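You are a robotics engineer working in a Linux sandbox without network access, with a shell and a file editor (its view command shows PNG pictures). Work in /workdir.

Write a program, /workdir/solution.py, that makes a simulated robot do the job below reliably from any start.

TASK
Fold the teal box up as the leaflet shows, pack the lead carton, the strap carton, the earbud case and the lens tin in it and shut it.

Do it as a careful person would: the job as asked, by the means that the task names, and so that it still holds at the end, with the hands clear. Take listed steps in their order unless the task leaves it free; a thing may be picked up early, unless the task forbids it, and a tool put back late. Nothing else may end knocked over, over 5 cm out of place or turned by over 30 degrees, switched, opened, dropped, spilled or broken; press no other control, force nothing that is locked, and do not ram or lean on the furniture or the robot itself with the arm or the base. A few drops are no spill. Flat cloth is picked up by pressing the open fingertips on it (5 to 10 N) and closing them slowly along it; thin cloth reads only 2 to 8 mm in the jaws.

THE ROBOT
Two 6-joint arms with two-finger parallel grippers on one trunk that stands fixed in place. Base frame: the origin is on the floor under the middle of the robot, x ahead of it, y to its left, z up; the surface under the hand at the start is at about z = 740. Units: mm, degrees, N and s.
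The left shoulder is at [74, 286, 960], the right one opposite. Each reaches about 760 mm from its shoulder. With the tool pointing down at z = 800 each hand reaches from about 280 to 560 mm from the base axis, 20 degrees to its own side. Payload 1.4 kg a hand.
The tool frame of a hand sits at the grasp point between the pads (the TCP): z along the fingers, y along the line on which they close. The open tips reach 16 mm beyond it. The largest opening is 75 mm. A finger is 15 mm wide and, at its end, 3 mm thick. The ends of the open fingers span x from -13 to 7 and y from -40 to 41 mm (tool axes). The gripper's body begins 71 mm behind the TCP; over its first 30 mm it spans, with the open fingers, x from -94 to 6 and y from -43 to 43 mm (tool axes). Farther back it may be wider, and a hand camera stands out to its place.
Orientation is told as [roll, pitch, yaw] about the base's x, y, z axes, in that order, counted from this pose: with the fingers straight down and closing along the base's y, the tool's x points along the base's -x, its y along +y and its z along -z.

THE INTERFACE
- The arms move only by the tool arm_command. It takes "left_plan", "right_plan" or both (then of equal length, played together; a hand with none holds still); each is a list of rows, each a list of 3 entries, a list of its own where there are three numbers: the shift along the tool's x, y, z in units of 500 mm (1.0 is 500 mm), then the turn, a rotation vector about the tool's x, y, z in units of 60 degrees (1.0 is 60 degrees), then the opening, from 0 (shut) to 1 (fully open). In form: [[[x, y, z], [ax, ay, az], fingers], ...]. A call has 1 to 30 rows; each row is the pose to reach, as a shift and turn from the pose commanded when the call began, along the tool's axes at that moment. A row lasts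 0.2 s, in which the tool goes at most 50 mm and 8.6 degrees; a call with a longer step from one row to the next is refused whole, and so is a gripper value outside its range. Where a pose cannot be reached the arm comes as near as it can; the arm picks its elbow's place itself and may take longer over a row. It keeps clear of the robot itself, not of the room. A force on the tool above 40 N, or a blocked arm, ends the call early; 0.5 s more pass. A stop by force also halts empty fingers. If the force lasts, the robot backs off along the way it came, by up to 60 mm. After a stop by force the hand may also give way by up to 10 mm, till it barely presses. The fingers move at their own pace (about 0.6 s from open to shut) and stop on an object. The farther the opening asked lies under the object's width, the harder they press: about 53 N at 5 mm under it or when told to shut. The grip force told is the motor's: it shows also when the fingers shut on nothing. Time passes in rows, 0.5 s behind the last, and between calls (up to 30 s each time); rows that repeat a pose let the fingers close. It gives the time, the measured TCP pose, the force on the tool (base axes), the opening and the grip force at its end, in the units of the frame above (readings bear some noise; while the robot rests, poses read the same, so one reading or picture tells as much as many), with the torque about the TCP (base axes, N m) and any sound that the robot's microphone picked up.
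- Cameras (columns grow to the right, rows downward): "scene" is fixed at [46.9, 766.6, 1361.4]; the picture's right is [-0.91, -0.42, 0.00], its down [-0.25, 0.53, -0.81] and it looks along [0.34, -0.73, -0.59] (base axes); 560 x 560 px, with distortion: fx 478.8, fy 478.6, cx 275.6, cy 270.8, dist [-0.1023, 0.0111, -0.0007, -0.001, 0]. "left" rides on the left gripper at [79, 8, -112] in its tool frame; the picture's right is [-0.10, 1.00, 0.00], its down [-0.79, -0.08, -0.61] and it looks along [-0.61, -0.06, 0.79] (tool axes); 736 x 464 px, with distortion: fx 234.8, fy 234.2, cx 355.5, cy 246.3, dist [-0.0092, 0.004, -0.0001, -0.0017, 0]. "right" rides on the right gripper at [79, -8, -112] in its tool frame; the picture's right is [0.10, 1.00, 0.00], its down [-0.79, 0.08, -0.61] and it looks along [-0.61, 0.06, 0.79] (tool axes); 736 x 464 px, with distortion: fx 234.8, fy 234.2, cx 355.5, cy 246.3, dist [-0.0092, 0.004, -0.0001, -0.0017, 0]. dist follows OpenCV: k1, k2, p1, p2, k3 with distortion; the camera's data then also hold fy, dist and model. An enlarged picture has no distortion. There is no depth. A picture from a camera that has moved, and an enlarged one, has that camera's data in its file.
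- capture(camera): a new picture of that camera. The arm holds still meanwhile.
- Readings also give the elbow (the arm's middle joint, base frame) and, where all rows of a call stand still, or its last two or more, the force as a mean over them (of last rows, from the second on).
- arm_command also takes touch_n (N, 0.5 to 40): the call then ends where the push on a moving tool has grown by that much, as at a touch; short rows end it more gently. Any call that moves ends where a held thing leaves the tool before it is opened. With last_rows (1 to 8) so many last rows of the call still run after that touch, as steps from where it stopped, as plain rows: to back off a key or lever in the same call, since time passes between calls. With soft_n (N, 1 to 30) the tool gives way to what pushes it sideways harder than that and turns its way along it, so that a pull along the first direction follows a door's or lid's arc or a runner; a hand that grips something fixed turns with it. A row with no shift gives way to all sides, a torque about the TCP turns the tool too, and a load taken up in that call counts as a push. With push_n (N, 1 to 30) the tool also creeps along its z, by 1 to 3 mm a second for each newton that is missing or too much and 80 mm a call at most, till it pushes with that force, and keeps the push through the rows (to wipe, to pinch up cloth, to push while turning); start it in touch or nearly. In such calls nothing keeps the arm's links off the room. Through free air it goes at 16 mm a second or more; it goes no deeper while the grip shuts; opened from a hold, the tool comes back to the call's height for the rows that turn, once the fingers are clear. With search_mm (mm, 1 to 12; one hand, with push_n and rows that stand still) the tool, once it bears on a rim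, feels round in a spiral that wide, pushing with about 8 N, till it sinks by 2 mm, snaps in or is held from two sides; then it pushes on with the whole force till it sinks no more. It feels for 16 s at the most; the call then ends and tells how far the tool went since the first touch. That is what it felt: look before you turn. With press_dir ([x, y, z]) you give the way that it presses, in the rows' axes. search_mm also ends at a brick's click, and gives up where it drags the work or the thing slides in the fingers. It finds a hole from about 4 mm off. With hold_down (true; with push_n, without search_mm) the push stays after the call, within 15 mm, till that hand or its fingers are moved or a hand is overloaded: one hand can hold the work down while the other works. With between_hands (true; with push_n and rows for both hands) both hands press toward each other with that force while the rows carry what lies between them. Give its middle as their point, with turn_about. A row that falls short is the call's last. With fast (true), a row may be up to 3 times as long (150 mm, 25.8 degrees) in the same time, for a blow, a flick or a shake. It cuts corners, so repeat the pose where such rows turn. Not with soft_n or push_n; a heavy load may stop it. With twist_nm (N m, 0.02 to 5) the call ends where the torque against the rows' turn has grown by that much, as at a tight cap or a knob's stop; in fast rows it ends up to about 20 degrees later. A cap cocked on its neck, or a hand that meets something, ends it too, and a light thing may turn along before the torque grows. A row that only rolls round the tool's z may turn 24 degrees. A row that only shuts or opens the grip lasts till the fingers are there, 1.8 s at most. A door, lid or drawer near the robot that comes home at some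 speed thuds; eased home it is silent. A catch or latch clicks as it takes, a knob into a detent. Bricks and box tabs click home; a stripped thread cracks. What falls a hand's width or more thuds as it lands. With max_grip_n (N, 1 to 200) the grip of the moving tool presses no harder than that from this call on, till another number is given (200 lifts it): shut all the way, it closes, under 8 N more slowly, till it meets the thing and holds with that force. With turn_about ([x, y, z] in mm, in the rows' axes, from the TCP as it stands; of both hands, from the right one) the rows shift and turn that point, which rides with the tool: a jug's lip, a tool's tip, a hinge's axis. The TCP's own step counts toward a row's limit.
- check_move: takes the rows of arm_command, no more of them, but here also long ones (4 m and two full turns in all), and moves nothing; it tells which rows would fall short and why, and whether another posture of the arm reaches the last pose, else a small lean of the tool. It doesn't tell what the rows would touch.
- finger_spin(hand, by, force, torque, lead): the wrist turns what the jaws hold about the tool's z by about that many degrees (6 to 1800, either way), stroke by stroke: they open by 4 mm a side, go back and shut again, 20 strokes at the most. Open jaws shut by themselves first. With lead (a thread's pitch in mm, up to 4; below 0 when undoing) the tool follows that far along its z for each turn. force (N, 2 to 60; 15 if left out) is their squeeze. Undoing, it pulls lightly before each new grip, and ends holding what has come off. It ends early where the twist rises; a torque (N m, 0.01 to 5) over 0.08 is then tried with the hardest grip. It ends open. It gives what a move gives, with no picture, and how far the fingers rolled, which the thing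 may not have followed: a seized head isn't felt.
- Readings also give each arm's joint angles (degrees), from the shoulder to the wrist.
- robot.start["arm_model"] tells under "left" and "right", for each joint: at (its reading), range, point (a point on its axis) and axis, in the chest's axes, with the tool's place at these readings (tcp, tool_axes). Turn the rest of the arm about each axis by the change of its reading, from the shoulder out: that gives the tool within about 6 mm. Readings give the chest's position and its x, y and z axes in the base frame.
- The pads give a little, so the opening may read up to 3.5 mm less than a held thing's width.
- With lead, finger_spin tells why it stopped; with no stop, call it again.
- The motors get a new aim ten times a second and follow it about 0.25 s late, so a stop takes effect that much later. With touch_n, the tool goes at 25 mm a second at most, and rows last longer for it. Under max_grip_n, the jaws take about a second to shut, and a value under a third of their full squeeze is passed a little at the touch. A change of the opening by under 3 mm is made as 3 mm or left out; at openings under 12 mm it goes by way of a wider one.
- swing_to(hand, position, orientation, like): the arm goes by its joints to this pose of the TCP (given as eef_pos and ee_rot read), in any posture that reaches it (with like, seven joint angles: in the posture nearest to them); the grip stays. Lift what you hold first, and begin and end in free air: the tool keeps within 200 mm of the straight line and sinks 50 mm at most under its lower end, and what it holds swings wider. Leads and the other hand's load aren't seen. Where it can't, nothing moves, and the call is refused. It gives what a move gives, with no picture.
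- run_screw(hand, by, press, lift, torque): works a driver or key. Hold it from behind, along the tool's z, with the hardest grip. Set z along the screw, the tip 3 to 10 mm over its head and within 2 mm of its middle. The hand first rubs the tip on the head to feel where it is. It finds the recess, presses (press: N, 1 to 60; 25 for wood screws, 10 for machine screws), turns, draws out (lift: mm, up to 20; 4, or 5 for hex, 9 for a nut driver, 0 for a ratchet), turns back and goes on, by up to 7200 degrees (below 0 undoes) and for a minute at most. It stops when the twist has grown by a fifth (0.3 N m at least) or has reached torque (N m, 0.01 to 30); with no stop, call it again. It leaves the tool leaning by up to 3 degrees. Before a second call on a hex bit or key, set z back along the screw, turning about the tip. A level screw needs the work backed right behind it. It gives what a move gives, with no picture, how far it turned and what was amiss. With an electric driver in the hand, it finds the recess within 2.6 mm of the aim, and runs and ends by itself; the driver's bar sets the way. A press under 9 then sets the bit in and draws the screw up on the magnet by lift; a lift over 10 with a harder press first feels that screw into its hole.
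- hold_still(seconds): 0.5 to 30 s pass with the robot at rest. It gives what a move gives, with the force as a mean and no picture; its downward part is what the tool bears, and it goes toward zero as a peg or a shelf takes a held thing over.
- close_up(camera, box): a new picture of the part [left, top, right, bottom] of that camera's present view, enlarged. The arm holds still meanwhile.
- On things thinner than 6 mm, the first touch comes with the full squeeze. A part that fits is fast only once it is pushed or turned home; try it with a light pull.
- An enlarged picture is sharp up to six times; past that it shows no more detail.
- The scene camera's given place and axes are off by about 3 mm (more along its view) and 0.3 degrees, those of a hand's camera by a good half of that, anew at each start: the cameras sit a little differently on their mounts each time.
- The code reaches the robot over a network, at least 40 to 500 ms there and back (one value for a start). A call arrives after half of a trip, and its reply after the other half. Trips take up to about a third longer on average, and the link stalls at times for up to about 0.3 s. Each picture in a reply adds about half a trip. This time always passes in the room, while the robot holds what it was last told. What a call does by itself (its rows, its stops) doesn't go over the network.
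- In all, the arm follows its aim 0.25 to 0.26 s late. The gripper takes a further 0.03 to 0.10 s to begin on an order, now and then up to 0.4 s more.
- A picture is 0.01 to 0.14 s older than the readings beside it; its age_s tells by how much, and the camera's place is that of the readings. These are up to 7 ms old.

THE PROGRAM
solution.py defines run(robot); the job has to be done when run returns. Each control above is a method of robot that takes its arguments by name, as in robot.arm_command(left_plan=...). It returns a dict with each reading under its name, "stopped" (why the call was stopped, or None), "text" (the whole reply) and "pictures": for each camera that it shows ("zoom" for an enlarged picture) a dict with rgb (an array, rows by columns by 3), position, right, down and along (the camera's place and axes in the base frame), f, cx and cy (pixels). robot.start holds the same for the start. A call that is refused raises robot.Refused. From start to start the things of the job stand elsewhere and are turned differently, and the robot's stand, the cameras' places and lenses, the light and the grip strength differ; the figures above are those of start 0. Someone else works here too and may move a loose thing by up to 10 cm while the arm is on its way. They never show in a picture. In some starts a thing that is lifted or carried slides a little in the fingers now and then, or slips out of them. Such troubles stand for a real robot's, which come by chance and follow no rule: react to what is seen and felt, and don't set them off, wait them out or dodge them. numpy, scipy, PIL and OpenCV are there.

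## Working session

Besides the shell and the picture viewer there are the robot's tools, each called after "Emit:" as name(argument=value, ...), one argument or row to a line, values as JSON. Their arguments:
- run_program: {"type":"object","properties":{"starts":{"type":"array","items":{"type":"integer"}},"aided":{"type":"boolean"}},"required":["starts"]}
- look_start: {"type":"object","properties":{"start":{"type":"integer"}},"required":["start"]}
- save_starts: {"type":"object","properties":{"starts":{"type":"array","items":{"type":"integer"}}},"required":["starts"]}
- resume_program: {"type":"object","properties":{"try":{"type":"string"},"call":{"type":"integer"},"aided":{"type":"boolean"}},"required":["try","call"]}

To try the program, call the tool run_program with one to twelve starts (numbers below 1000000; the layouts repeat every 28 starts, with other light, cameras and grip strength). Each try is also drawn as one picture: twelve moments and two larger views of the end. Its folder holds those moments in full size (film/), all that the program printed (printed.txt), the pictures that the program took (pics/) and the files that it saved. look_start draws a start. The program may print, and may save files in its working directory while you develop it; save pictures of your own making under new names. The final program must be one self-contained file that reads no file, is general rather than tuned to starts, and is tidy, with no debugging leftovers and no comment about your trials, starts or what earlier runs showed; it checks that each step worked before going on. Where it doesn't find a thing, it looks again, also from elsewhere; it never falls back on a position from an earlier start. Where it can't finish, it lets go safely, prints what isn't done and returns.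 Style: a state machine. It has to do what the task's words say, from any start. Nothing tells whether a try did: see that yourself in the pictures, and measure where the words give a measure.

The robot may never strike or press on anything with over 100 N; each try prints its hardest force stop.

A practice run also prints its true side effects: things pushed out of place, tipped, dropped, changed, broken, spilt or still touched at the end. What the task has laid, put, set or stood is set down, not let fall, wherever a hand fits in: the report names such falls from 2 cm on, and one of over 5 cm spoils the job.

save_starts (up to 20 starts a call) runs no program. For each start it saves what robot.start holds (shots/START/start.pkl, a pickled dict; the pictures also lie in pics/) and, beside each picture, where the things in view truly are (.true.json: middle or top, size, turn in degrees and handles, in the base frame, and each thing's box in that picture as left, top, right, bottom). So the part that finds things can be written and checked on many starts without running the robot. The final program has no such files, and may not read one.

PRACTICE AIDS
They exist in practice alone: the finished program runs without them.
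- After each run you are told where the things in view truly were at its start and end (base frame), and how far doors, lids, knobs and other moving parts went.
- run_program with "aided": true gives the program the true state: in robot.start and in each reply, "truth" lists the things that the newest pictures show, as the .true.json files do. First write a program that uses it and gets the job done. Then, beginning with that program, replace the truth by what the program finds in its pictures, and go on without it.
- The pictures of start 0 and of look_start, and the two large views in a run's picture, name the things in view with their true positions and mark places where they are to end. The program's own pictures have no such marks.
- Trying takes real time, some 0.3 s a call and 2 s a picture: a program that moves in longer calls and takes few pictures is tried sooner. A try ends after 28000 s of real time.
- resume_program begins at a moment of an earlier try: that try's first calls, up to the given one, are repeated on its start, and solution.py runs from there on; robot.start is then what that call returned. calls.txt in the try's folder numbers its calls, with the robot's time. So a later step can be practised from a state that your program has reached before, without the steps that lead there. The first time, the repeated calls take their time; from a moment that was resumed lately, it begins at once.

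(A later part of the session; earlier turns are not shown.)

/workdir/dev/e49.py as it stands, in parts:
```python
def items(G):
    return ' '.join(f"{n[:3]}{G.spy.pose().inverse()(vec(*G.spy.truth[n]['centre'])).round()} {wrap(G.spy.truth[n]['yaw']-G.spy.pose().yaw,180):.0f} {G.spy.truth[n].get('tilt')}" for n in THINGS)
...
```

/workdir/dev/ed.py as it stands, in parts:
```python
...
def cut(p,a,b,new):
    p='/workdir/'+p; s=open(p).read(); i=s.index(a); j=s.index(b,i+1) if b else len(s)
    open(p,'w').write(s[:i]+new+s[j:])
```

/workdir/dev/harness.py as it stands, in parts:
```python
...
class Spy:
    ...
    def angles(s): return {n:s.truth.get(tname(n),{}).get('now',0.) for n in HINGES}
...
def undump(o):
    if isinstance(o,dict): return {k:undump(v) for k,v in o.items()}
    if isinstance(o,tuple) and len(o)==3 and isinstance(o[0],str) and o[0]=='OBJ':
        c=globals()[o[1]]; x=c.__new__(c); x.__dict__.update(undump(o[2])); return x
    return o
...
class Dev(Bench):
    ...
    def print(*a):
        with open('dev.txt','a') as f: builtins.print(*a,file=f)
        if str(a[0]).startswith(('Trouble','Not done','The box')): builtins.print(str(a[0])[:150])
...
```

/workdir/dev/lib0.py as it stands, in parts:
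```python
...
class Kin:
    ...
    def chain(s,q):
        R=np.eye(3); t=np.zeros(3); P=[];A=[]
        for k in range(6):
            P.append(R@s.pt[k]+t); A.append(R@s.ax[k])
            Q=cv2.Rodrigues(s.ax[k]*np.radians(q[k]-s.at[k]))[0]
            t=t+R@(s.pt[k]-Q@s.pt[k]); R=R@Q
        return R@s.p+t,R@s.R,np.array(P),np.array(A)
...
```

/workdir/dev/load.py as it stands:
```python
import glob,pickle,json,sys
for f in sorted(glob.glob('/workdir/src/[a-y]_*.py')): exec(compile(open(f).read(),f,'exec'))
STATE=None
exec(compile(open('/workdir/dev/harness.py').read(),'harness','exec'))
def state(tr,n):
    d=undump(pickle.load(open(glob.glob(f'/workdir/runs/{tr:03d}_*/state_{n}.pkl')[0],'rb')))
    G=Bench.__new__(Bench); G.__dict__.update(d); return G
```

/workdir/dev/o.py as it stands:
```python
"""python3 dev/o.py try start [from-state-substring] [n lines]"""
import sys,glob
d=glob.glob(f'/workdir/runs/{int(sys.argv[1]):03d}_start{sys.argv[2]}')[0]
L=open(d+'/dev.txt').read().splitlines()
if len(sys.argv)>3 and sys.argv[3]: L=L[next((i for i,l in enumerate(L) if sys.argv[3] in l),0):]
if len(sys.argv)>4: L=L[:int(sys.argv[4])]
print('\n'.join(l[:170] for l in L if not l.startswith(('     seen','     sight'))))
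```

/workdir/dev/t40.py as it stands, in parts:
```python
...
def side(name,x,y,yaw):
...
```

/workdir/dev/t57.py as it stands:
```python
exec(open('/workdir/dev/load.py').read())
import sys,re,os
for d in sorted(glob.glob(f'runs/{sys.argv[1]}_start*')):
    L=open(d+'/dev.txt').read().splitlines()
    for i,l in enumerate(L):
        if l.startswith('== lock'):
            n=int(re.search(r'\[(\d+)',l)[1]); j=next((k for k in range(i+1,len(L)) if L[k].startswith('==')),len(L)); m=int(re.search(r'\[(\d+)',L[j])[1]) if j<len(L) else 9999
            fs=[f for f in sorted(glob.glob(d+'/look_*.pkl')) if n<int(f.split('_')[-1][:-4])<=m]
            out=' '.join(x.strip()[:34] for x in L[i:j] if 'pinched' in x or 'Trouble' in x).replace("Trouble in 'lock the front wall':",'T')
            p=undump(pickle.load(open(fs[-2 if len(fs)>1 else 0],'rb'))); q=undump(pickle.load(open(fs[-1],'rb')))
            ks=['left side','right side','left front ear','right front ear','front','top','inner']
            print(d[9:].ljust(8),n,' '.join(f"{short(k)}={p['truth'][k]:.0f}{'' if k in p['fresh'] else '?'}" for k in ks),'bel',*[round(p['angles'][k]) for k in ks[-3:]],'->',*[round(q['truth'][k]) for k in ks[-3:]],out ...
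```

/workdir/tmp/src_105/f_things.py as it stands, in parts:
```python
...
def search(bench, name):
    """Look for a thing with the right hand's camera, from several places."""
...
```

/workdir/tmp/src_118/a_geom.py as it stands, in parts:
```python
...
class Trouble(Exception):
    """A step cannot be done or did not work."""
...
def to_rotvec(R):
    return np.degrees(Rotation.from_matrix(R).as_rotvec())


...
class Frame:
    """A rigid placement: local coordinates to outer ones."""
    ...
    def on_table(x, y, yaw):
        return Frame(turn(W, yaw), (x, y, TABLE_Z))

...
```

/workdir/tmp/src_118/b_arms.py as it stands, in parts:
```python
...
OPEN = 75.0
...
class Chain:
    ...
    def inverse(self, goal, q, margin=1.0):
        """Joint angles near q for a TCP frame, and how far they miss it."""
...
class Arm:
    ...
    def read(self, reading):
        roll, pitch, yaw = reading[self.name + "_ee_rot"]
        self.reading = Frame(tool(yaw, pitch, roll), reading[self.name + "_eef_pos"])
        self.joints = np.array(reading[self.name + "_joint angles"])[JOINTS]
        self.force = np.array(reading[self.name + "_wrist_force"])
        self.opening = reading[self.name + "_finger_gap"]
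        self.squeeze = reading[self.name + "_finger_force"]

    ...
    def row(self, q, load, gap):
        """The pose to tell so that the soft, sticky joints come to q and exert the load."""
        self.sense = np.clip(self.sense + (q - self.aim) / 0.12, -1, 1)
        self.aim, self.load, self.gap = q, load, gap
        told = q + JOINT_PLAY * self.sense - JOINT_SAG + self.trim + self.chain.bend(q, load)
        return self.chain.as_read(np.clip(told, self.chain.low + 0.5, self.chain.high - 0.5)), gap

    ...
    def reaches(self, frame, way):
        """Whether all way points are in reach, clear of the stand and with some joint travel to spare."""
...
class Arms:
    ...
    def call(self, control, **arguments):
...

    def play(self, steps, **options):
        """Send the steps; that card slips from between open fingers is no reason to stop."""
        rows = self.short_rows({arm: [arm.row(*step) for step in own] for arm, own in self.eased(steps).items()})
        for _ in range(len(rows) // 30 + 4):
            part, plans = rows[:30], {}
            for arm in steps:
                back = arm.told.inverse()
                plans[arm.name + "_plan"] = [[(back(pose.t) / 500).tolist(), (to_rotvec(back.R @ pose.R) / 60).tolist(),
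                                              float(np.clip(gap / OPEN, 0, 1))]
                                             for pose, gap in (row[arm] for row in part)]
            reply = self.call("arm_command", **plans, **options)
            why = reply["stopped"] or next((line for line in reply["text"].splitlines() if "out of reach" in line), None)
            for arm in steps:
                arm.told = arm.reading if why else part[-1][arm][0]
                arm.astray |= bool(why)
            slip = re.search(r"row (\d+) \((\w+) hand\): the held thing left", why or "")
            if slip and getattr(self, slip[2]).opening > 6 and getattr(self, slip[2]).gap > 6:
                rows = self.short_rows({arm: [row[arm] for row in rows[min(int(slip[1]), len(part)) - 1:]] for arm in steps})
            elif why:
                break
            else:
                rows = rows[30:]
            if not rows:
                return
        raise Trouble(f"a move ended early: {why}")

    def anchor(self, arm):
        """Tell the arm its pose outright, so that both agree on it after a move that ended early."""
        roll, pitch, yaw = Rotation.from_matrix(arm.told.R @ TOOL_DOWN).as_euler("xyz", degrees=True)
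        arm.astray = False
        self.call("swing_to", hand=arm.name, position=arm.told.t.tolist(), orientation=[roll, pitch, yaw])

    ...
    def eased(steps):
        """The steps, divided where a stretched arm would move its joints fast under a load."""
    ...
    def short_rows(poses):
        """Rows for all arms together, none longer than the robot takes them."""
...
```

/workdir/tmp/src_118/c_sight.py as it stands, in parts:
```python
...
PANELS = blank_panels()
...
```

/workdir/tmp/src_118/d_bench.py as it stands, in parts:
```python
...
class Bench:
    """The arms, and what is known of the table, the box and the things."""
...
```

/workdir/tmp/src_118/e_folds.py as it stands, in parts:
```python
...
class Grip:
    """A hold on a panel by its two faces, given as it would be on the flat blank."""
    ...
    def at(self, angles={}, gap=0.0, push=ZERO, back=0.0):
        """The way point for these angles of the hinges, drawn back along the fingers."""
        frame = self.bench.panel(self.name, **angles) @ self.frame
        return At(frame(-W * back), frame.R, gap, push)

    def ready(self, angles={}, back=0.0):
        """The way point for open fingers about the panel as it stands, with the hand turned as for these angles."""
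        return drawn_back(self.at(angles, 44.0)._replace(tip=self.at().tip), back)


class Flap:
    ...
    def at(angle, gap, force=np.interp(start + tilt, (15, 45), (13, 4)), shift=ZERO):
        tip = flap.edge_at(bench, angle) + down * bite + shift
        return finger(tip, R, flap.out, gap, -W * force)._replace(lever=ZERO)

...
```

```bash
cd /workdir; cat > tmp/e1.py <<'EOF'
exec(open('/workdir/dev/ed.py').read())
cut('src/b_arms.py','    def play(self, steps','    def anchor(','''    def play(self, steps, **options):
        self.send({arm: [arm.row(*step) for step in own] for arm, own in self.eased(steps).items()}, options)

    def send(self, poses, options, goes=4):
        """Tell poses and openings; that card slips from between open fingers is no reason to give up."""
        rows = self.short_rows(poses)
        while rows:
            part, plans = rows[:30], {}
            for arm in poses:
                back = arm.told.inverse()
                plans[arm.name + "_plan"] = [[(back(pose.t) / 500).tolist(), (to_rotvec(back.R @ pose.R) / 60).tolist(),
                                              float(np.clip(gap / OPEN, 0, 1))]
                                             for pose, gap in (row[arm] for row in part)]
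            reply = self.call("arm_command", **plans, **options)
            why = reply["stopped"] or next((line for line in reply["text"].splitlines() if "out of reach" in line), None)
            if why:
                idle = {arm: [(arm.told, arm.gap)] for arm in (self.left, self.right) if arm not in poses and reply["stopped"]}
                for arm in (*poses, *idle):     # a stop makes both arms forget what they were told
                    arm.told, arm.astray = arm.reading, True
                slip = re.search(r"row (\\d+) \\((\\w+) hand\\): the held thing left", why)
                if not (goes and slip and min(getattr(self, slip[2]).opening, getattr(self, slip[2]).gap) > 6):
                    raise Trouble(f"a move ended early: {why}")
                if idle:
                    self.send(idle, {}, 0)
                rest = rows[min(int(slip[1]), len(part)) - 1:]
                return self.send({arm: [row[arm] for row in rest] for arm in poses}, options, goes - 1)
            for arm in poses:
                arm.told = part[-1][arm][0]
            rows = rows[30:]

''')
EOF
python3 tmp/e1.py; python3 dev/t57.py 118 | cut -c1-260 | head -60; grep -h "held thing" runs/118_start*/log.txt | cut -c1-10,150-330 | head
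```

```text
start1   429 LS=86? RS=87? LFE=88 RFE=85? front=50 top=6 inner=30 bel 46 8 34 -> 90 86 93 pinched 8.1 0
start14  492 LS=83? RS=86? LFE=88 RFE=83? front=43 top=7 inner=31 bel 41 8 34 -> 90 87 92 pinched 10.1 0
start16  681 LS=84? RS=80? LFE=88 RFE=80? front=40 top=11 inner=30 bel 35 7 43 -> 52 12 59 pinched 19.1 0 T 
start16  716 LS=85? RS=85? LFE=88 RFE=83? front=52 top=12 inner=59 bel 51 20 50 -> 90 87 92 pinched 8.2 0
start17  437 LS=85? RS=86? LFE=88 RFE=85? front=45 top=4 inner=32 bel 41 8 34 -> 90 86 94 pinched 9.0 0
start2   448 LS=87? RS=84? LFE=88 RFE=81? front=40 top=4 inner=35 bel 36 8 36 -> 51 14 66 pinched 17.8 0 T 
start2   479 LS=87? RS=86? LFE=88 RFE=84? front=51 top=14 inner=66 bel 49 21 60 -> 90 86 93 pinched 8.1 0
start23  384 LS=90? RS=86? LFE=88 RFE=83? front=45 top=6 inner=33 bel 42 8 36 -> 90 86 93 pinched 8.1 0
start25  528 LS=87? RS=78? LFE=88 RFE=77? front=49 top=7 inner=32 bel 45 9 36 -> 90 11 50 pinched 0.0 0 T 
start25  571 LS=87? RS=81? LFE=88 RFE=80? front=51 top=7 inner=50 bel 50 20 38 -> 55 11 64 pinched 18.1 0 T 
start25  600 LS=87? RS=84? LFE=88 RFE=83? front=51 top=10 inner=64 bel 50 20 55 -> 90 87 93 pinched 8.1 0
start3   455 LS=90? RS=81 LFE=88 RFE=78? front=45 top=5 inner=34 bel 41 9 35 -> 53 7 62 pinched 18.6 0 T 
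start3   496 LS=89? RS=84? LFE=88 RFE=83? front=51 top=7 inner=62 bel 48 19 52 -> 90 87 92 pinched 8.7 0
start5   452 LS=86? RS=82? LFE=88 RFE=77? front=40 top=3 inner=38 bel 35 7 39 -> 52 14 67 pinched 18.9 0 T 
start5   483 LS=87? RS=86? LFE=88 RFE=85? front=52 top=14 inner=67 bel 50 20 62 -> 90 87 92 pinched 8.1 0
start8   563 LS=86? RS=84? LFE=88 RFE=82? front=49 top=4 inner=34 bel 47 7 33 -> 52 16 68 pinched 15.0 0 T 
start8   594 LS=87 RS=87? LFE=88 RFE=85? front=51 top=16 inner=68 bel 51 20 62 -> 90 86 93 pinched 8.2 0
start9   404 LS=87? RS=80? LFE=88 RFE=76? front=40 top=4 inner=36 bel 37 7 39 -> 53 4 60 pinched 19.3 0 T 
start9   435 LS=87? RS=83? LFE=88 RFE=82? front=51 top=4 inner=60 bel 49 21 45 -> 90 87 93 pinched 10.1 0
795 l n=24d in row 21 (left hand): the held thing left the tool; the commanded pose is now the measured one 
403 r n=7 n row 5 (right hand): the held thing left the tool; the commanded pose is now the measured one 
846 l n=7 stopped in row 6 (left hand): the held thing left the tool; the commanded pose is now the measured one 
930 l n=7 stopped in row 6 (left hand): the held thing left the tool; the commanded pose is now the measured one 
449 r n=3 in row 3 (right hand): the held thing left the tool; the commanded pose is now the measured one 
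```

```bash
cd /workdir; cat > dev/t60.py <<'EOF'
"""true side wall / ear angles at each state mark"""
import sys,glob,pickle,re
for d in sorted(glob.glob(f'/workdir/runs/{int(sys.argv[1]):03d}_start*')):
    out=[]
    for l in open(d+'/dev.txt'):
        m=re.match(r'== (.*) \[(\d+)\]',l)
        if m:
            T=pickle.load(open(f'{d}/state_{m[2]}.pkl','rb'))['truth']; g=lambda n:T.get('teal box '+n,{}).get('now',0)
            out.append(f"{''.join(w[0] for w in m[1].split() if w not in('the','in'))}:{g('left side'):.0f},{g('right side'):.0f}")
            if m[1].startswith('lock'): out.append(f"E {g('left front ear'):.0f},{g('right front ear'):.0f}"); break
    print(d.split('_')[-1],' '.join(out[2:]))
EOF
python3 dev/t60.py 118; for s in 9 5 25; do python3 dev/o.py 118 $s 2>/dev/null | sed -n '/fold the far side/,/== turn the near back/p' | cut -c1-200 | head -16; done
```

```text
start1 ffsw:88,1 tnbe:87,88 tfbe:87,88 tnfe:87,87 tffe:87,87 ffw:87,86 lfw:86,87 E 88,85
start14 ffsw:89,0 tnbe:87,88 tfbe:88,87 tnfe:88,83 tnfe:79,83 tnfe:81,83 tffe:82,83 ffw:82,82 lfw:83,86 E 88,83
start16 fnsw:-0,-0 ffsw:89,0 tnbe:86,88 tfbe:86,88 tnfe:86,86 tffe:87,86 ffw:87,85 ffw:84,90 lfw:84,80 E 88,80
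start17 ffsw:88,0 tnbe:85,87 tfbe:84,87 tnfe:84,87 tffe:85,87 tffe:85,87 ffw:85,88 lfw:85,86 E 88,85
start2 ffsw:89,0 tnbe:88,86 tfbe:87,86 tnfe:87,86 tffe:88,86 ffw:88,83 ffw:87,87 lfw:87,84 E 88,81
start23 ffsw:90,0 tnbe:87,89 tfbe:88,89 tnfe:88,89 tffe:91,89 ffw:91,88 lfw:90,86 E 88,83
start25 ffsw:89,0 tnbe:88,84 tfbe:91,84 tnfe:91,84 tffe:88,84 ffw:88,85 ffw:89,85 lfw:88,78 E 88,77
start3 ffsw:90,1 tnbe:87,87 tfbe:90,87 tnfe:90,87 tffe:90,87 ffw:90,77 lfw:90,81 E 88,78
start5 fnsw:15,0 ffsw:89,0 tnbe:88,88 tfbe:88,88 tnfe:88,87 tffe:87,87 ffw:87,81 lfw:86,82 E 88,77
start7 fnsw:1,56 ffsw:89,55 tnbe:88,86 tfbe:90,86 tnfe:90,86 tnfe:91,86 tnfe:91,86 tnfe:91,86 tnfe:91,86 tnfe:91,86 tnfe:91,86 tnfe:91,86 e:91,86
start8 fnsw:9,-0 fnsw:17,0 fnsw:17,0 ffsw:90,0 tnbe:87,87 tfbe:86,87 tnfe:86,81 tffe:87,81 ffw:87,82 ffw:86,87 lfw:86,84 E 88,82
start9 ffsw:89,0 tnbe:88,87 tfbe:88,87 tnfe:88,88 tffe:89,88 ffw:89,81 lfw:87,80 E 88,76
== fold the far side wall [108] t=273
[123] S 0.95 [387 159] 30 err [-1.  2.] 0  | off 
     squeeze 36 0 14.2 8.8 [ 2.7 -0.9 21.7]
     rolled -1.5 5.8 [ 3.1  0.4 17.7]
[141] l 238 0.93 RS=14 | true RS=13
     side 135 15 8
     taken 10.9 2.2 51.4 [ 5.7 -0.7  3.3]
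[157] l 222 0.91 RS=88 RFE=-15 RBE=-14 | true RS=87 RFE=-16 RBE=-16
[161] S 0.94 [376 156] 29 err [0. 3.] 0 RS=89 RFE=-15 RBE=-16 | off 
[164] V 248 0.95 RS=89/87 RFE=-16/-16 RBE=-19/-16 | off 
== turn the near back ear in [165] t=436
== fold the far side wall [155] t=476
[170] S 0.97 [384 163] 31 err [-4.  4.] 1  | off 
     squeeze 36 0 14.4 9.2 [ 2.5 -0.6 21.9]
     rolled -8.1 0.1 [ 1.4  0.7 17.3]
[188] l 233 0.93 RS=11 | true RS=11
     side 135 15 8
     taken 8.2 2.1 58.7 [5.8 1.6 3.7]
[204] l 186 0.89 RS=89 RFE=-24 RBE=-12 | true RS=88 RFE=-26 RBE=-26
[208] S 0.92 [378 159] 30 err [-4.  4.] 1 RS=89 RFE=-25 RBE=-28 | off 
[211] V 237 0.92 RS=89/88 RFE=-27/-26 RBE=-30/-26 | off 
== turn the near back ear in [212] t=667
== fold the far side wall [90] t=251
[105] S 0.94 [424 161] 37 err [-1.  6.] -1  | off 
     squeeze 36 0 13.9 10.0 [ 3.3  0.2 21.8]
     rolled -8.3 0.0 [ 1.9  0.9 15.8]
[122] l 228 0.90 RS=10 | true RS=10
     squeeze 36 0 11.1 9.7 [ 1.9 -0.8 22.3]
     rolled -3.2 14.3 [ 2.   0.7 19.2]
[140] l 230 0.91 RS=22 | true RS=22
     side 135 15 24
     taken 14 2.1 57.8 [4.5 2.  3.1]
[155] l 139 0.59 RS=90 RFE=6 RBE=-12 | true RS=84 RFE=-1 RBE=-1
[159] S 0.92 [426 159] 36 err [-2.  6.] -2 RS=88 RFE=0 RBE=0 | off 
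[162] V 202 0.91 RS=86/84 RFE=-2/-1 RBE=-4/-1 | off 
== turn the near back ear in [163] t=464
```

```bash
cd /workdir; for s in 1 2 3 5 8 9 14 16 17 23 25; do echo "-- $s"; sed -n '/== turn the far front/,/== fold the front/p' runs/118_start$s/dev.txt | grep -E "front ear [-0-9]|twisted| V " | cut -c1-110 | tr '\n' ';' | sed 's/  */ /g'; echo; done; cat /tmp/bash_jobs.1000/7d755bdfa480/stdout | tail -5
```

```text
-- 1
 right front ear -23.8 150.0 0.0; twisted 2.6 -4.7;[350] V 186 0.98 RFE=88/84 | off ;
-- 2
 right front ear -14.1 150.0 0.0; twisted 2.9 -6.9;[360] V 192 0.96 RFE=88/81 | off ;
-- 3
 right front ear -19.7 150.0 0.0; twisted 2.7 -8.7;[393] V 213 0.99 RFE=77/76 | off ;
-- 5
 right front ear -29.2 150.0 0.0; twisted 2.7 -8.1;[371] V 199 0.99 RFE=78/77 | off ;
-- 8
 right front ear 12.7 134.7 -10.0; twisted 2.0 0.1; right front ear 93.8 136.0 -10.0; twisted 2.0 -0.3;[442] V 201 1.00 RFE=81/81 | off ;
-- 9
 right front ear -18.0 150.0 0.0; twisted 3.1 -8.0;[324] V 199 0.94 RFE=76/76 | off ;
-- 14
 right front ear -13.2 142.2 -10.0; twisted 2.1 0.1;[395] V 191 0.98 RFE=82/83 | off LFE=-18;
-- 16
 right front ear -15.9 150.0 0.0; twisted 2.7 -7.1;[510] V 187 0.97 RFE=88/80 | off LFE=-12;
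-- 17
[345] V 218 0.98 RFE=-18/-18 | off LFE=14 LBE=-9; right front ear -18.1 150.0 0.0; twisted 2.3 -4.3;[375] V 185 0.97 RFE=83/85 | off LFE=14 LBE=-9;
-- 23
 right front ear -32.5 150.0 0.0; twisted 2.7 -6.0;[305] V 196 0.96 RFE=86/83 | off ;
-- 25
 right front ear -2.0 127.2 -20.0; twisted 2.1 0.1; right front ear 74.4 127.3 -10.0; twisted 2.1 0.1;[332] V 204 0.98 RFE=74/75 | off ;
STATE=None
exec(compile(open('/workdir/dev/harness.py').read(),'harness','exec'))
def state(tr,n):
    d=undump(pickle.load(open(glob.glob(f'/workdir/runs/{tr:03d}_*/state_{n}.pkl')[0],'rb')))
    G=Bench.__new__(Bench); G.__dict__.update(d); return G
```

```bash
cd /workdir; for e in "left back" "right back" "left front"; do echo "-- $e"; for s in 1 2 3 5 8 9 14 16 17 23 25; do grep -A1 -E "$e ear [-0-9]" runs/118_start$s/dev.txt | grep -v '^--' | sed "s/$e ear//; s/twisted/t/" | tr '\n' ' ' | sed 's/  */ /g' | cut -c1-100 | tr '\n' ';'; done; echo; done; ls runs/118_start9/pics | sed -n '20,60p' | tr '\n' ' '; sed -n '/== turn the far front/,/== fold the front/p' runs/118_start9/dev.txt
```

```text
-- left back
 -11.7 150.0 0.0 t 2.2 -0.2 ; -14.5 150.0 0.0 t 2.2 -0.3 ; -11.1 150.0 0.0 t 2.1 -0.8 ; -15.1 150.0 0.0 t 2.1 -0.4 ; -17.6 150.0 0.0 t 2.0 0.6 ; -13.8 150.0 0.0 t 2.2 -0.1 ; -13.3 150.0 0.0 t 2.1 0.3 ; -22.8 150.0 0.0 t 2.0 -0.1 ; -12.7 150.0 0.0 t 2.1 -0.5 ; -10.2 150.0 0.0 t 2.1 1.0 ; -13.2 150.0 0.0 t 2.0 0.3 ;
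-- right back
 -28.0 150.0 0.0 t 2.6 -5.6 ; -18.7 150.0 0.0 t 2.4 -4.1 ; -22.8 150.0 0.0 t 2.1 0.1 ; -29.7 150.0 0.0 t 2.4 -5.1 ; -19.1 150.0 0.0 t 2.6 -5.8 ; -19.8 150.0 0.0 t 2.5 -4.3 ; -15.4 150.0 0.0 t 2.8 -5.8 ; -19.8 150.0 0.0 t 2.3 -5.2 ; -23.8 150.0 0.0 t 2.5 -4.3 ; -34.0 150.0 0.0 t 2.2 -2.7 ; -7.3 150.0 0.0 t 2.1 -1.5 ;
-- left front
 5.4 89.1 0.0 t 2.2 -0.0 52.1 150.0 0.0 t 2.2 -0.1 ; 12.4 88.9 0.0 t 2.2 -0.1 52.0 150.0 0.0 t 2.2 0.1 ; -26.2 88.7 0.0 t 2.1 0.2 51.9 150.0 0.0 t 2.1 0.1 ; -2.6 89.0 0.0 t 2.4 0.4 52.0 150.0 0.0 t 2.1 0.4 ; -15.6 94.8 0.0 t 2.0 0.3 55.5 150.0 0.0 t 2.0 0.1 ; -16.1 94.6 0.0 t 2.2 0.8 55.4 150.0 0.0 t 2.2 0.0 ; -25.8 94.1 10.0 t 2.1 0.8 54.0 150.0 0.0 t 2.1 0.2 ; 5.1 89.0 0.0 t 2.0 0.7 52.1 150.0 0.0 t 2.0 -0.2 ; -11.8 88.4 0.0 t 2.1 -0.1 51.7 150.0 0.0 t 2.1 0.3 ; -35.2 88.3 0.0 t 2.1 0.0 51.6 150.0 0.0 t 2.1 -0.1 ; -10.8 88.8 10.0 t 2.8 1.3 51.9 150.0 0.0 t 2.1 0.5 ;
019_left.png 025_right.json 025_right.png 027_right.json 027_right.png 030_right.json 030_right.png 032_right.json 032_right.png 035_right.json 035_right.png 039_scene.json 039_scene.png 040_zoom.json 040_zoom.png 041_scene.json 041_scene.png 042_zoom.json 042_zoom.png 043_scene.json 043_scene.png 044_zoom.json 044_zoom.png 045_zoom.json 045_zoom.png 049_right.json 049_right.png 052_right.json 052_right.png 069_zoom.json 069_zoom.png 073_left.json 073_left.png 082_scene.json 082_scene.png 083_zoom.json 083_zoom.png 087_left.json 087_left.png 1010_right.json 1010_right.png == turn the far front ear in [294] t=755
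     seen stra 0.99 earb 0.98 lead 0.97 lens 0.95 lens 0.76 earb 0.70
     right front ear -18.0 150.0 0.0
     twisted 3.1 -8.0
[321] S 0.90 [380  38] -21 err [1. 3.] 0 RFE=75 | off 
[324] V 199 0.94 RFE=76/76 | off 
== fold the front wall [325] t=841
```

```bash
cd /workdir; cat > dev/t61.py <<'EOF'
exec(open('/workdir/dev/load.py').read())
f=sorted(glob.glob('runs/118_start9/state_294.pkl'))[0]
d=undump(pickle.load(open(f,'rb'))); G=Bench.__new__(Bench); G.__dict__.update(d)
for a in (G.left,G.right): a.chain.offsets=np.zeros(6)
def reach(arm,name,lean,pose,out=112,h=28):
    G.box=pose; ear=PANELS[name]; side=PANELS[ear.parent]; G.angles[name]=-15
    g=Grip(G,name,side.hinge+side.outward*h+ear.outward*out,side.outward,ear.outward,lean)
    first=None
    for ahead in (0,15,28):
        f=-15+ahead
        if arm.reaches(G.box,[g.ready({name:f},50),g.ready({name:f}),g.at({name:f})]): first=f; break
    if first is None: return -1
    last=first
    for a in range(20,171,5):
        if not arm.reaches(G.box,[g.at({name:a})]): break
        last=a
    return last
for name,arm,poses in (('right front ear',G.right,[(376,25,-15),(380,22,-7),(380,22,0),(380,0,0),(400,10,-16),(402,22,-7),(402,0,-3),(402,-20,-5),(415,22,-7),(415,0,-3)]),('right back ear',G.left,[(375,130,-5),(390,130,-5),(408,135,-3),(420,135,-3),(375,130,-12),(408,150,-12)])):
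    for p in poses: print(name,p,[reach(arm,name,l,Frame.on_table(*p)) for l in (0,6,10,15,20)])
EOF
OMP_NUM_THREADS=1 python3 dev/t61.py; cat /tmp/bash_jobs.1000/7d755bdfa480/stdout | tail -n +8
```

```text
right front ear (376, 25, -15) [155, 155, 150, 150, 145]
right front ear (380, 22, -7) [165, 160, 160, 155, 150]
right front ear (380, 22, 0) [-1, 165, 155, 150, 145]
right front ear (380, 0, 0) [170, 170, 170, 165, 155]
right front ear (400, 10, -16) [155, 155, 155, 150, 150]
right front ear (402, 22, -7) [-1, 150, 145, 140, 140]
right front ear (402, 0, -3) [-1, 160, 150, 150, 145]
right front ear (402, -20, -5) [170, 170, 165, 160, 155]
right front ear (415, 22, -7) [-1, -1, -1, 130, 130]
right front ear (415, 0, -3) [-1, -1, -1, 140, 140]
right back ear (375, 130, -5) [170, 170, 170, 170, 170]
right back ear (390, 130, -5) [170, 170, 170, 170, 170]
right back ear (408, 135, -3) [170, 170, 170, 170, 170]
right back ear (420, 135, -3) [170, 170, 170, 170, 170]
right back ear (375, 130, -12) [170, 170, 170, 170, 170]
right back ear (408, 150, -12) [170, 170, 170, 170, 170]
```

```bash
cd /workdir; cat src/f_things.py; cat /tmp/bash_jobs.1000/7d755bdfa480/stdout | tail -n +8
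```

```text
# ------------------------------------------------------------------ packing

TABLE = Frame.on_table(500, -140, 0)      # the part of the table that the right hand works on
TABLE_REACH = (340, 380)
PLACES = {"lead carton": (42, -26), "strap carton": (-42, -29), "earbud case": (-42, 28), "lens tin": (42, 33)}
BITE = 3.0                                # height of the fingertips over a thing's foot
ELBOW_ROOM = 22.0                         # kept free between the box and a thing
RAKES = [(slope, 0, 20.0) for slope in (70, 60, 52)] + [(slope, -90, 0.0) for slope in (29, 25, 21)]   # slope, roll, opening
VIEWPOINTS = ((380, -260), (440, -80), (330, -420))


def recognise(picture, floor, reach, doubtful=()):
    """Poses for the things that the picture shows; a poor likeness will do for the doubtful tints."""
    seen = sorted(((sighting.likeness, name, sighting.pose) for name in THINGS
                   for sighting in sightings(picture, THINGS[name], floor, reach)), key=lambda entry: -entry[0])
    found = {}
    for likeness, name, pose in seen:
        if (likeness > (0.35 if THINGS[name].tint in doubtful else 0.75) and name not in found
                and all(apart(pose, other)[0] > 25 for other in found.values())):
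            found[name] = pose
    note("seen", *[f"{name[:4]} {likeness:.2f}" for likeness, name, _ in seen if likeness > 0.6])
    return found


def survey(bench):
    """Find the things that are not yet packed, if need be with the right hand's camera; returns the scene camera's picture."""
    def loose_in(picture):
        floor = bench.box(card_outlines(bench.angles)[0])
        return {name: pose for name, pose in recognise(picture, TABLE, TABLE_REACH).items()
                if name not in bench.packed and not (bench.packed and depth_in(floor, pose.t) > 0)}

    overview = bench.overview(TABLE.t, (260, 280, 60))
    bench.things = loose_in(overview)
    for place in VIEWPOINTS:
        if len(bench.things) + len(bench.packed) < len(THINGS):
            bench.things = {**loose_in(bench.view_from(bench.right, *place)), **bench.things}
    bench.park(bench.right)
    return overview


def sight(bench, arm, name):
    """Find a thing in a picture of the hand, close to where it is thought to be."""
    pose = outlined(bench.arms.picture(arm.name), THINGS[name], bench.things[name])
    if pose is None:
        raise Trouble(f"the {name} is no longer where it was")
    bench.things[name] = pose


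def astride(pose, bearing, lean, height, gap=None):
    """The way point for the fingers on both sides of a thing; the bearing tells the camera's side."""
    return At(pose(W * (height + 6 * sin(abs(lean)))), leaning(turn(W, pose.yaw + bearing) @ U, lean), gap)


def grips_for(bench, arm, name, leans):
    """The bearings and leans with which the hand reaches a thing, the best first."""
    pose = bench.things[name]
    bearings = np.arange(0, 360, 30 if THINGS[name].round else 180)
    others = [other(THINGS[key].outline) for key, other in bench.things.items() if key != name]

    def room(bearing):
        tips = pose(np.outer((-38, 38), turn(W, bearing) @ V))
        return min([-depth_in(outline, tip) for outline in others for tip in tips] + [14])

    return [(bearing, lean) for bearing, lean in sorted(product(bearings, leans), key=lambda grip: (-room(grip[0]), leans.index(grip[1])))
            if arm.reaches(WORLD, [astride(pose, bearing, lean, height) for height in (BITE, 60)])]


def pick_up(bench, arm, name, bearing, lean):
    thing = THINGS[name]
    gap = min(OPEN, thing.width + 22)
    bench.travel(arm, bench.in_box(astride(bench.things[name], bearing, lean, 70, OPEN)))
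    sight(bench, arm, name)
    bench.arms.move(WORLD, {arm: [astride(bench.things[name], bearing, lean, 40, OPEN)]})
    bench.arms.settle(arm)
    sight(bench, arm, name)
    pose = bench.things[name]
    bench.arms.move(WORLD, {arm: [astride(pose, bearing, lean, height, gap) for height in (36, 30, BITE)]}, speed=8)
    if arm.tip_in(pose).t[2] - arm.aim_in(pose).t[2] > 8:
        raise Trouble(f"a finger has come down on something beside the {name}")
    bench.arms.settle(arm)
    bench.arms.move(WORLD, {arm: [At(gap=0.0)] * 6}, max_grip_n=30)
    note("picked", arm.opening, arm.squeeze)
    if abs(arm.opening + 1 - thing.width) > 4:
        raise Trouble(f"the {name} is not properly in the hand")
    bench.arms.move(WORLD, {arm: [astride(pose, bearing, lean, 35)]}, speed=10)


def set_down(bench, arm, name, pose, bearing, lean):
    """Lower the held thing to a pose, given in the box's frame, and let it go."""
    bench.move(arm, astride(pose, bearing, lean, max(bench.tip(arm)[2] - 8, 28)), astride(pose, bearing, lean, 28), speed=10)
    bench.arms.settle(arm)
    bench.move(arm, astride(pose, bearing, lean, BITE), speed=6)
    bench.move(arm, *[At(gap=THINGS[name].width + 9.0)] * 3, max_grip_n=200)
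    bench.move(arm, astride(pose, bearing, lean, 70), speed=12)
    bench.things[name] = bench.box @ pose


def work_area(bench):
    """Points around all of the table that the box still needs."""
    now = card_outlines(bench.angles)
    flat = turning(bench) + [stance(bench, name) for name in BLANK_STANCES if not bench.back_set]
    return np.concatenate([bench.box(np.concatenate(now))] + [pose(BLANK) for pose in flat]
                          + [stance(bench, name)(now[0]) for name in STANCES if name not in BLANK_STANCES])


def clearance(area, name, pose):
    return -max(depth_in(area, point) for point in pose(THINGS[name].outline[::2]))


def free_table(bench, picture, name):
    """A map of the table with a cell for each millimetre: 1 where nothing lies but the named thing."""
    shift = vec(*TABLE_REACH, 0) - TABLE.t
    free = np.uint8(picture.from_above(TABLE, TABLE_REACH)(picture.tints()["wood"]))
    free = cv2.morphologyEx(free, cv2.MORPH_CLOSE, np.ones((4, 4)))
    for key, pose in bench.things.items():
        top = pose(THINGS[key].outline * 1.3 + W * THINGS[key].height)
        behind = top + (top - picture.camera.t) * THINGS[key].height / (picture.camera.t - top)[:, 2:]
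        free[filled(free.shape, hull_of(np.r_[top, behind] + shift))] = 1
    for key, pose in bench.things.items():
        if key != name:
            free[filled(free.shape, hull_of(pose(THINGS[key].outline * 1.1) + shift))] = 0
    return free


def read_map(table, points):
    cells = (np.asarray(points) - TABLE.t)[..., :2] + TABLE_REACH
    return Picture.sample(table, cells)


def put_aside(bench, picture, name):
    """Bring a thing to a place where it is out of the way and easy to take."""
    arm, thing, area = bench.right, THINGS[name], work_area(bench)
    grips = grips_for(bench, arm, name, (10, 0, 20, 28, -10, -20))
    if not grips:
        return rake(bench, picture, name)
    free = cv2.erode(free_table(bench, picture, name), np.ones((thing.width + 44, thing.length + 12)))
    spots = [vec(x, y, TABLE_Z) for x in np.arange(260, 620, 8) for y in np.arange(-150, -500, -8)]
    spots = sorted((spot for spot in spots if read_map(free, [spot])[0]), key=lambda spot: spot[0] + abs(spot[1] + 235))
    for spot in (spot for spot in spots if clearance(area, name, Frame(t=spot)) > ELBOW_ROOM + 12):
        for bearing, lean in grips[:8]:
            pose = Frame(turn(W, 180 - bearing), spot)
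            if arm.reaches(WORLD, [astride(pose, bearing, own, height) for own in (lean, max(lean, 14)) for height in (BITE, 70)]):
                pick_up(bench, arm, name, bearing, lean)
                bench.arms.move(WORLD, {arm: [astride(pose, bearing, lean, 38)]}, speed=25)
                return set_down(bench, arm, name, bench.box.inverse() @ pose, bearing, lean)
    raise Trouble(f"there is no room for the {name}")


def rake(bench, picture, name):
    """Draw a thing towards the arm over free table, with the fingertips on its top."""
    arm, start, height = bench.right, bench.things[name].t, THINGS[name].height
    shoulder = arm.chain.points[0] * (1, 1, 0) + W * TABLE_Z
    outward = unit(start - shoulder)
    room = cv2.distanceTransform(free_table(bench, picture, name), cv2.DIST_L2, 3)
    needed = min(read_map(room, [start])[0] - 3, 44)

    def merit(pull):
        radius, end_room = np.linalg.norm(start + pull - shoulder), read_map(room, [start + pull])[0]
        return -max(radius, 450) + 3 * min(end_room, 60) - 0.1 * np.linalg.norm(pull)

    pulls = [turn(W, bearing) @ outward * length for bearing in range(70, 291, 10) for length in range(30, 300, 15)]
    pull = max((pull for pull in pulls if read_map(room, start + np.outer(np.linspace(0, 1, 30), pull)).min() > needed),
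               key=merit, default=None)
    if pull is None or merit(pull) < merit(ZERO) + 20:
        others = {apart(pose, Frame(t=start - outward * 60))[0]: key for key, pose in bench.things.items() if key != name}
        if not others or not grips_for(bench, arm, others[min(others)], (10, 0, 20, 28, -10, -20)):
            raise Trouble(f"the {name} cannot be drawn into reach")
        return put_aside(bench, picture, others[min(others)])

    def way(option):
        short, (slope, roll, gap) = option
        R = leaning(-outward, 0) @ turn(V, slope - 90) @ turn(W, roll)
        top = bench.things[name].t - outward * short + W * (height + (2 if roll else 6 * cos(slope)))
        return [At(top - outward * 50 + W * 60, R, gap), At(top - outward * 15 + W * 25, R), At(top + W * 12, R), At(top, R),
                At(top + pull * (0.4 if roll else 1), R)]

    option = bench.choose(arm, lambda option: list(map(bench.in_box, way(option))), product((0, 8, 14), RAKES))
    note("rake", name, option[0], option[1], pull)
    bench.travel(arm, bench.in_box(way(option)[0]))
    sight(bench, arm, name)
    bench.arms.move(WORLD, {arm: way(option)[1:2]})
    sight(bench, arm, name)
    *_, over, on, end = way(option)
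    bench.arms.move(WORLD, {arm: [over, on, At(push=-W * 6), end, At(push=ZERO)]}, speed=8)
    bench.rise(arm, 80)


def clear_way(bench):
    """Take the things off the part of the table that the box needs."""
    for _ in range(10):
        picture, area = survey(bench), work_area(bench)
        in_the_way = [name for name, pose in bench.things.items() if clearance(area, name, pose) < ELBOW_ROOM]
        if not in_the_way:
            return
        put_aside(bench, picture, min(in_the_way, key=lambda name: np.linalg.norm(bench.things[name].t - bench.right.chain.points[0])))
    raise Trouble("the things do not get out of the box's way")


def place_for(name, bearing):
    return Frame(turn(W, heading(NEAR) - bearing), (*PLACES[name], CARD))


def take_stock(bench):
    """See which things lie in the box, with the right hand's camera."""
    arm = bench.right
    bench.travel(arm, bench.drawn_in(arm, At(vec(0, 0, 100), leaning(NEAR, 5), OPEN)), 100)
    bench.look(arm)
    floor = bench.box @ Frame(t=W * CARD)
    found = recognise(bench.arms.picture(arm.name), floor, (125, 110), ("yellow", "pink"))
    bench.packed = {name for name, pose in found.items() if (np.abs(floor.inverse()(pose.t)) < (85, 65, 1)).all()}


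def pack_one(bench, name):
    """Put a thing in the box, or else where that can be done from."""
    arm, picture = bench.right, survey(bench)
    if name not in bench.things:
        raise Trouble(f"the {name} is nowhere to be seen")
    for bearing, lean in grips_for(bench, arm, name, (8, 14, 20, 0)):
        place = place_for(name, bearing)
        if arm.reaches(bench.box, [astride(place, bearing, lean, height) for height in (BITE, 80)]):
            pick_up(bench, arm, name, bearing, lean)
            bench.travel(arm, astride(place, bearing, lean, 74), 74)
            bench.look(arm)
            set_down(bench, arm, name, place, bearing, lean)
            return take_stock(bench)
    put_aside(bench, picture, name)


def pack(bench):
    stand_tray(bench)
    take_stock(bench)
    for _ in range(12):
        missing = [name for name in THINGS if name not in bench.packed]
        if not missing:
            return
        pack_one(bench, missing[0])
    raise Trouble("not all things are in the box")
L LBE n=12 -1±2 b2 | L LFE n=12 3±1 b1 | L LS n=25 0±1 b0 | L RBE n=12 2±8 b1 | L RFE n=12 2±1 b0 | L RS n=25 1±1 b0 | L inner n=29 -3±4 b1 | L shut flap n=48 1±7 b3 | L shut lid n=49 1±4 b0 | V LBE n=29 -0±3 b0 | V LFE n=38 1±60 b10 | V LS n=17 -1±1 b0 | V LW n=20 -0±4 b3 | V RBE n=24 -2±4 b0 | V RFE n=24 0±1 b0 | V RS n=13 2±0 b0 | V RW n=10 3±2 b0 | V back n=83 -0±3 b0 | V flap n=10 -9±4 b1 | V front n=117 -1±1 b0 | V inner n=23 0±9 b3 | V lid n=83 1±4 b1 | V shut LW n=20 -1±1 b1 | V shut RW n=5 10±6 b2 | V shut back n=23 0±4 b1 | V shut flap n=20 -1±26 b8 | V shut lid n=23 -1±4 b1
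118:1:125L LFE=8/-12; 118:1:752L NG 33 0.69; 118:1:807V flap=60/85; 118:1:807V RW=104/88; 118:14:365V LFE=106/88; 118:14:916V flap=58/85; 118:14:916V RW=104/88; 118:16:680V inner=43/30; 118:16:845V LW=110/90; 118:16:1134V flap=58/85; 118:17:319V LFE=74/88; 118:17:765L NG 33 0.40; 118:17:779V LW=58/89; 118:17:809V LW=56/89; 118:17:839V LW=30/84?; 118:17:881L NG 39 0.40; 118:17:909L NG 32 0.49; 118:17:961L NG 36 0.47; 118:17:989L NG 35 0.56; 118:17:1004V NG 78 0.23; 118:17:1025L NG 32 0.64; 118:17:1080L NG 30 0.43; 118:17:1108L NG 27 0.55; 118:2:820V flap=58/85; 118:23:466V lid=9/-3?; 118:23:589V NG 91 0.29; 118:23:593V NG 80 0.24; 118:25:570V inner=38/50; 118:25:1082V flap=58/85; 118:3:820L flap=74/57; 118:3:858V flap=58/85; 118:5:147L LBE=-10/-32; 118:5:204L RBE=-12/-26; 118:5:839L flap=38/60; 118:5:858V flap=58/85; 118:7:224L LBE=0/-32; 118:7:432V LFE=0/88; 118:7:471V LFE=0/88; 118:7:510V LFE=0/88; 118:7:549V LFE=0/88; 118:7:588V LFE=0/88; 118:7:621V LFE=0/88; 118:7:660V LFE=0/88; 118:7:699V LFE=0/88; 118:8:536L inner=8/23; 118:8:927L flap=80/93; 118:8:943V flap=56/85; 118:9:434V inner=45/60; 118:9:675V flap=45/59?; 118:9:876L NG 31 0.65; 118:9:904L NG 35 0.66; 118:9:919V back=69/45?; 118:9:919V lid=4/29?
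369 pictures 53 bad; cpu 3.85 17.3
```

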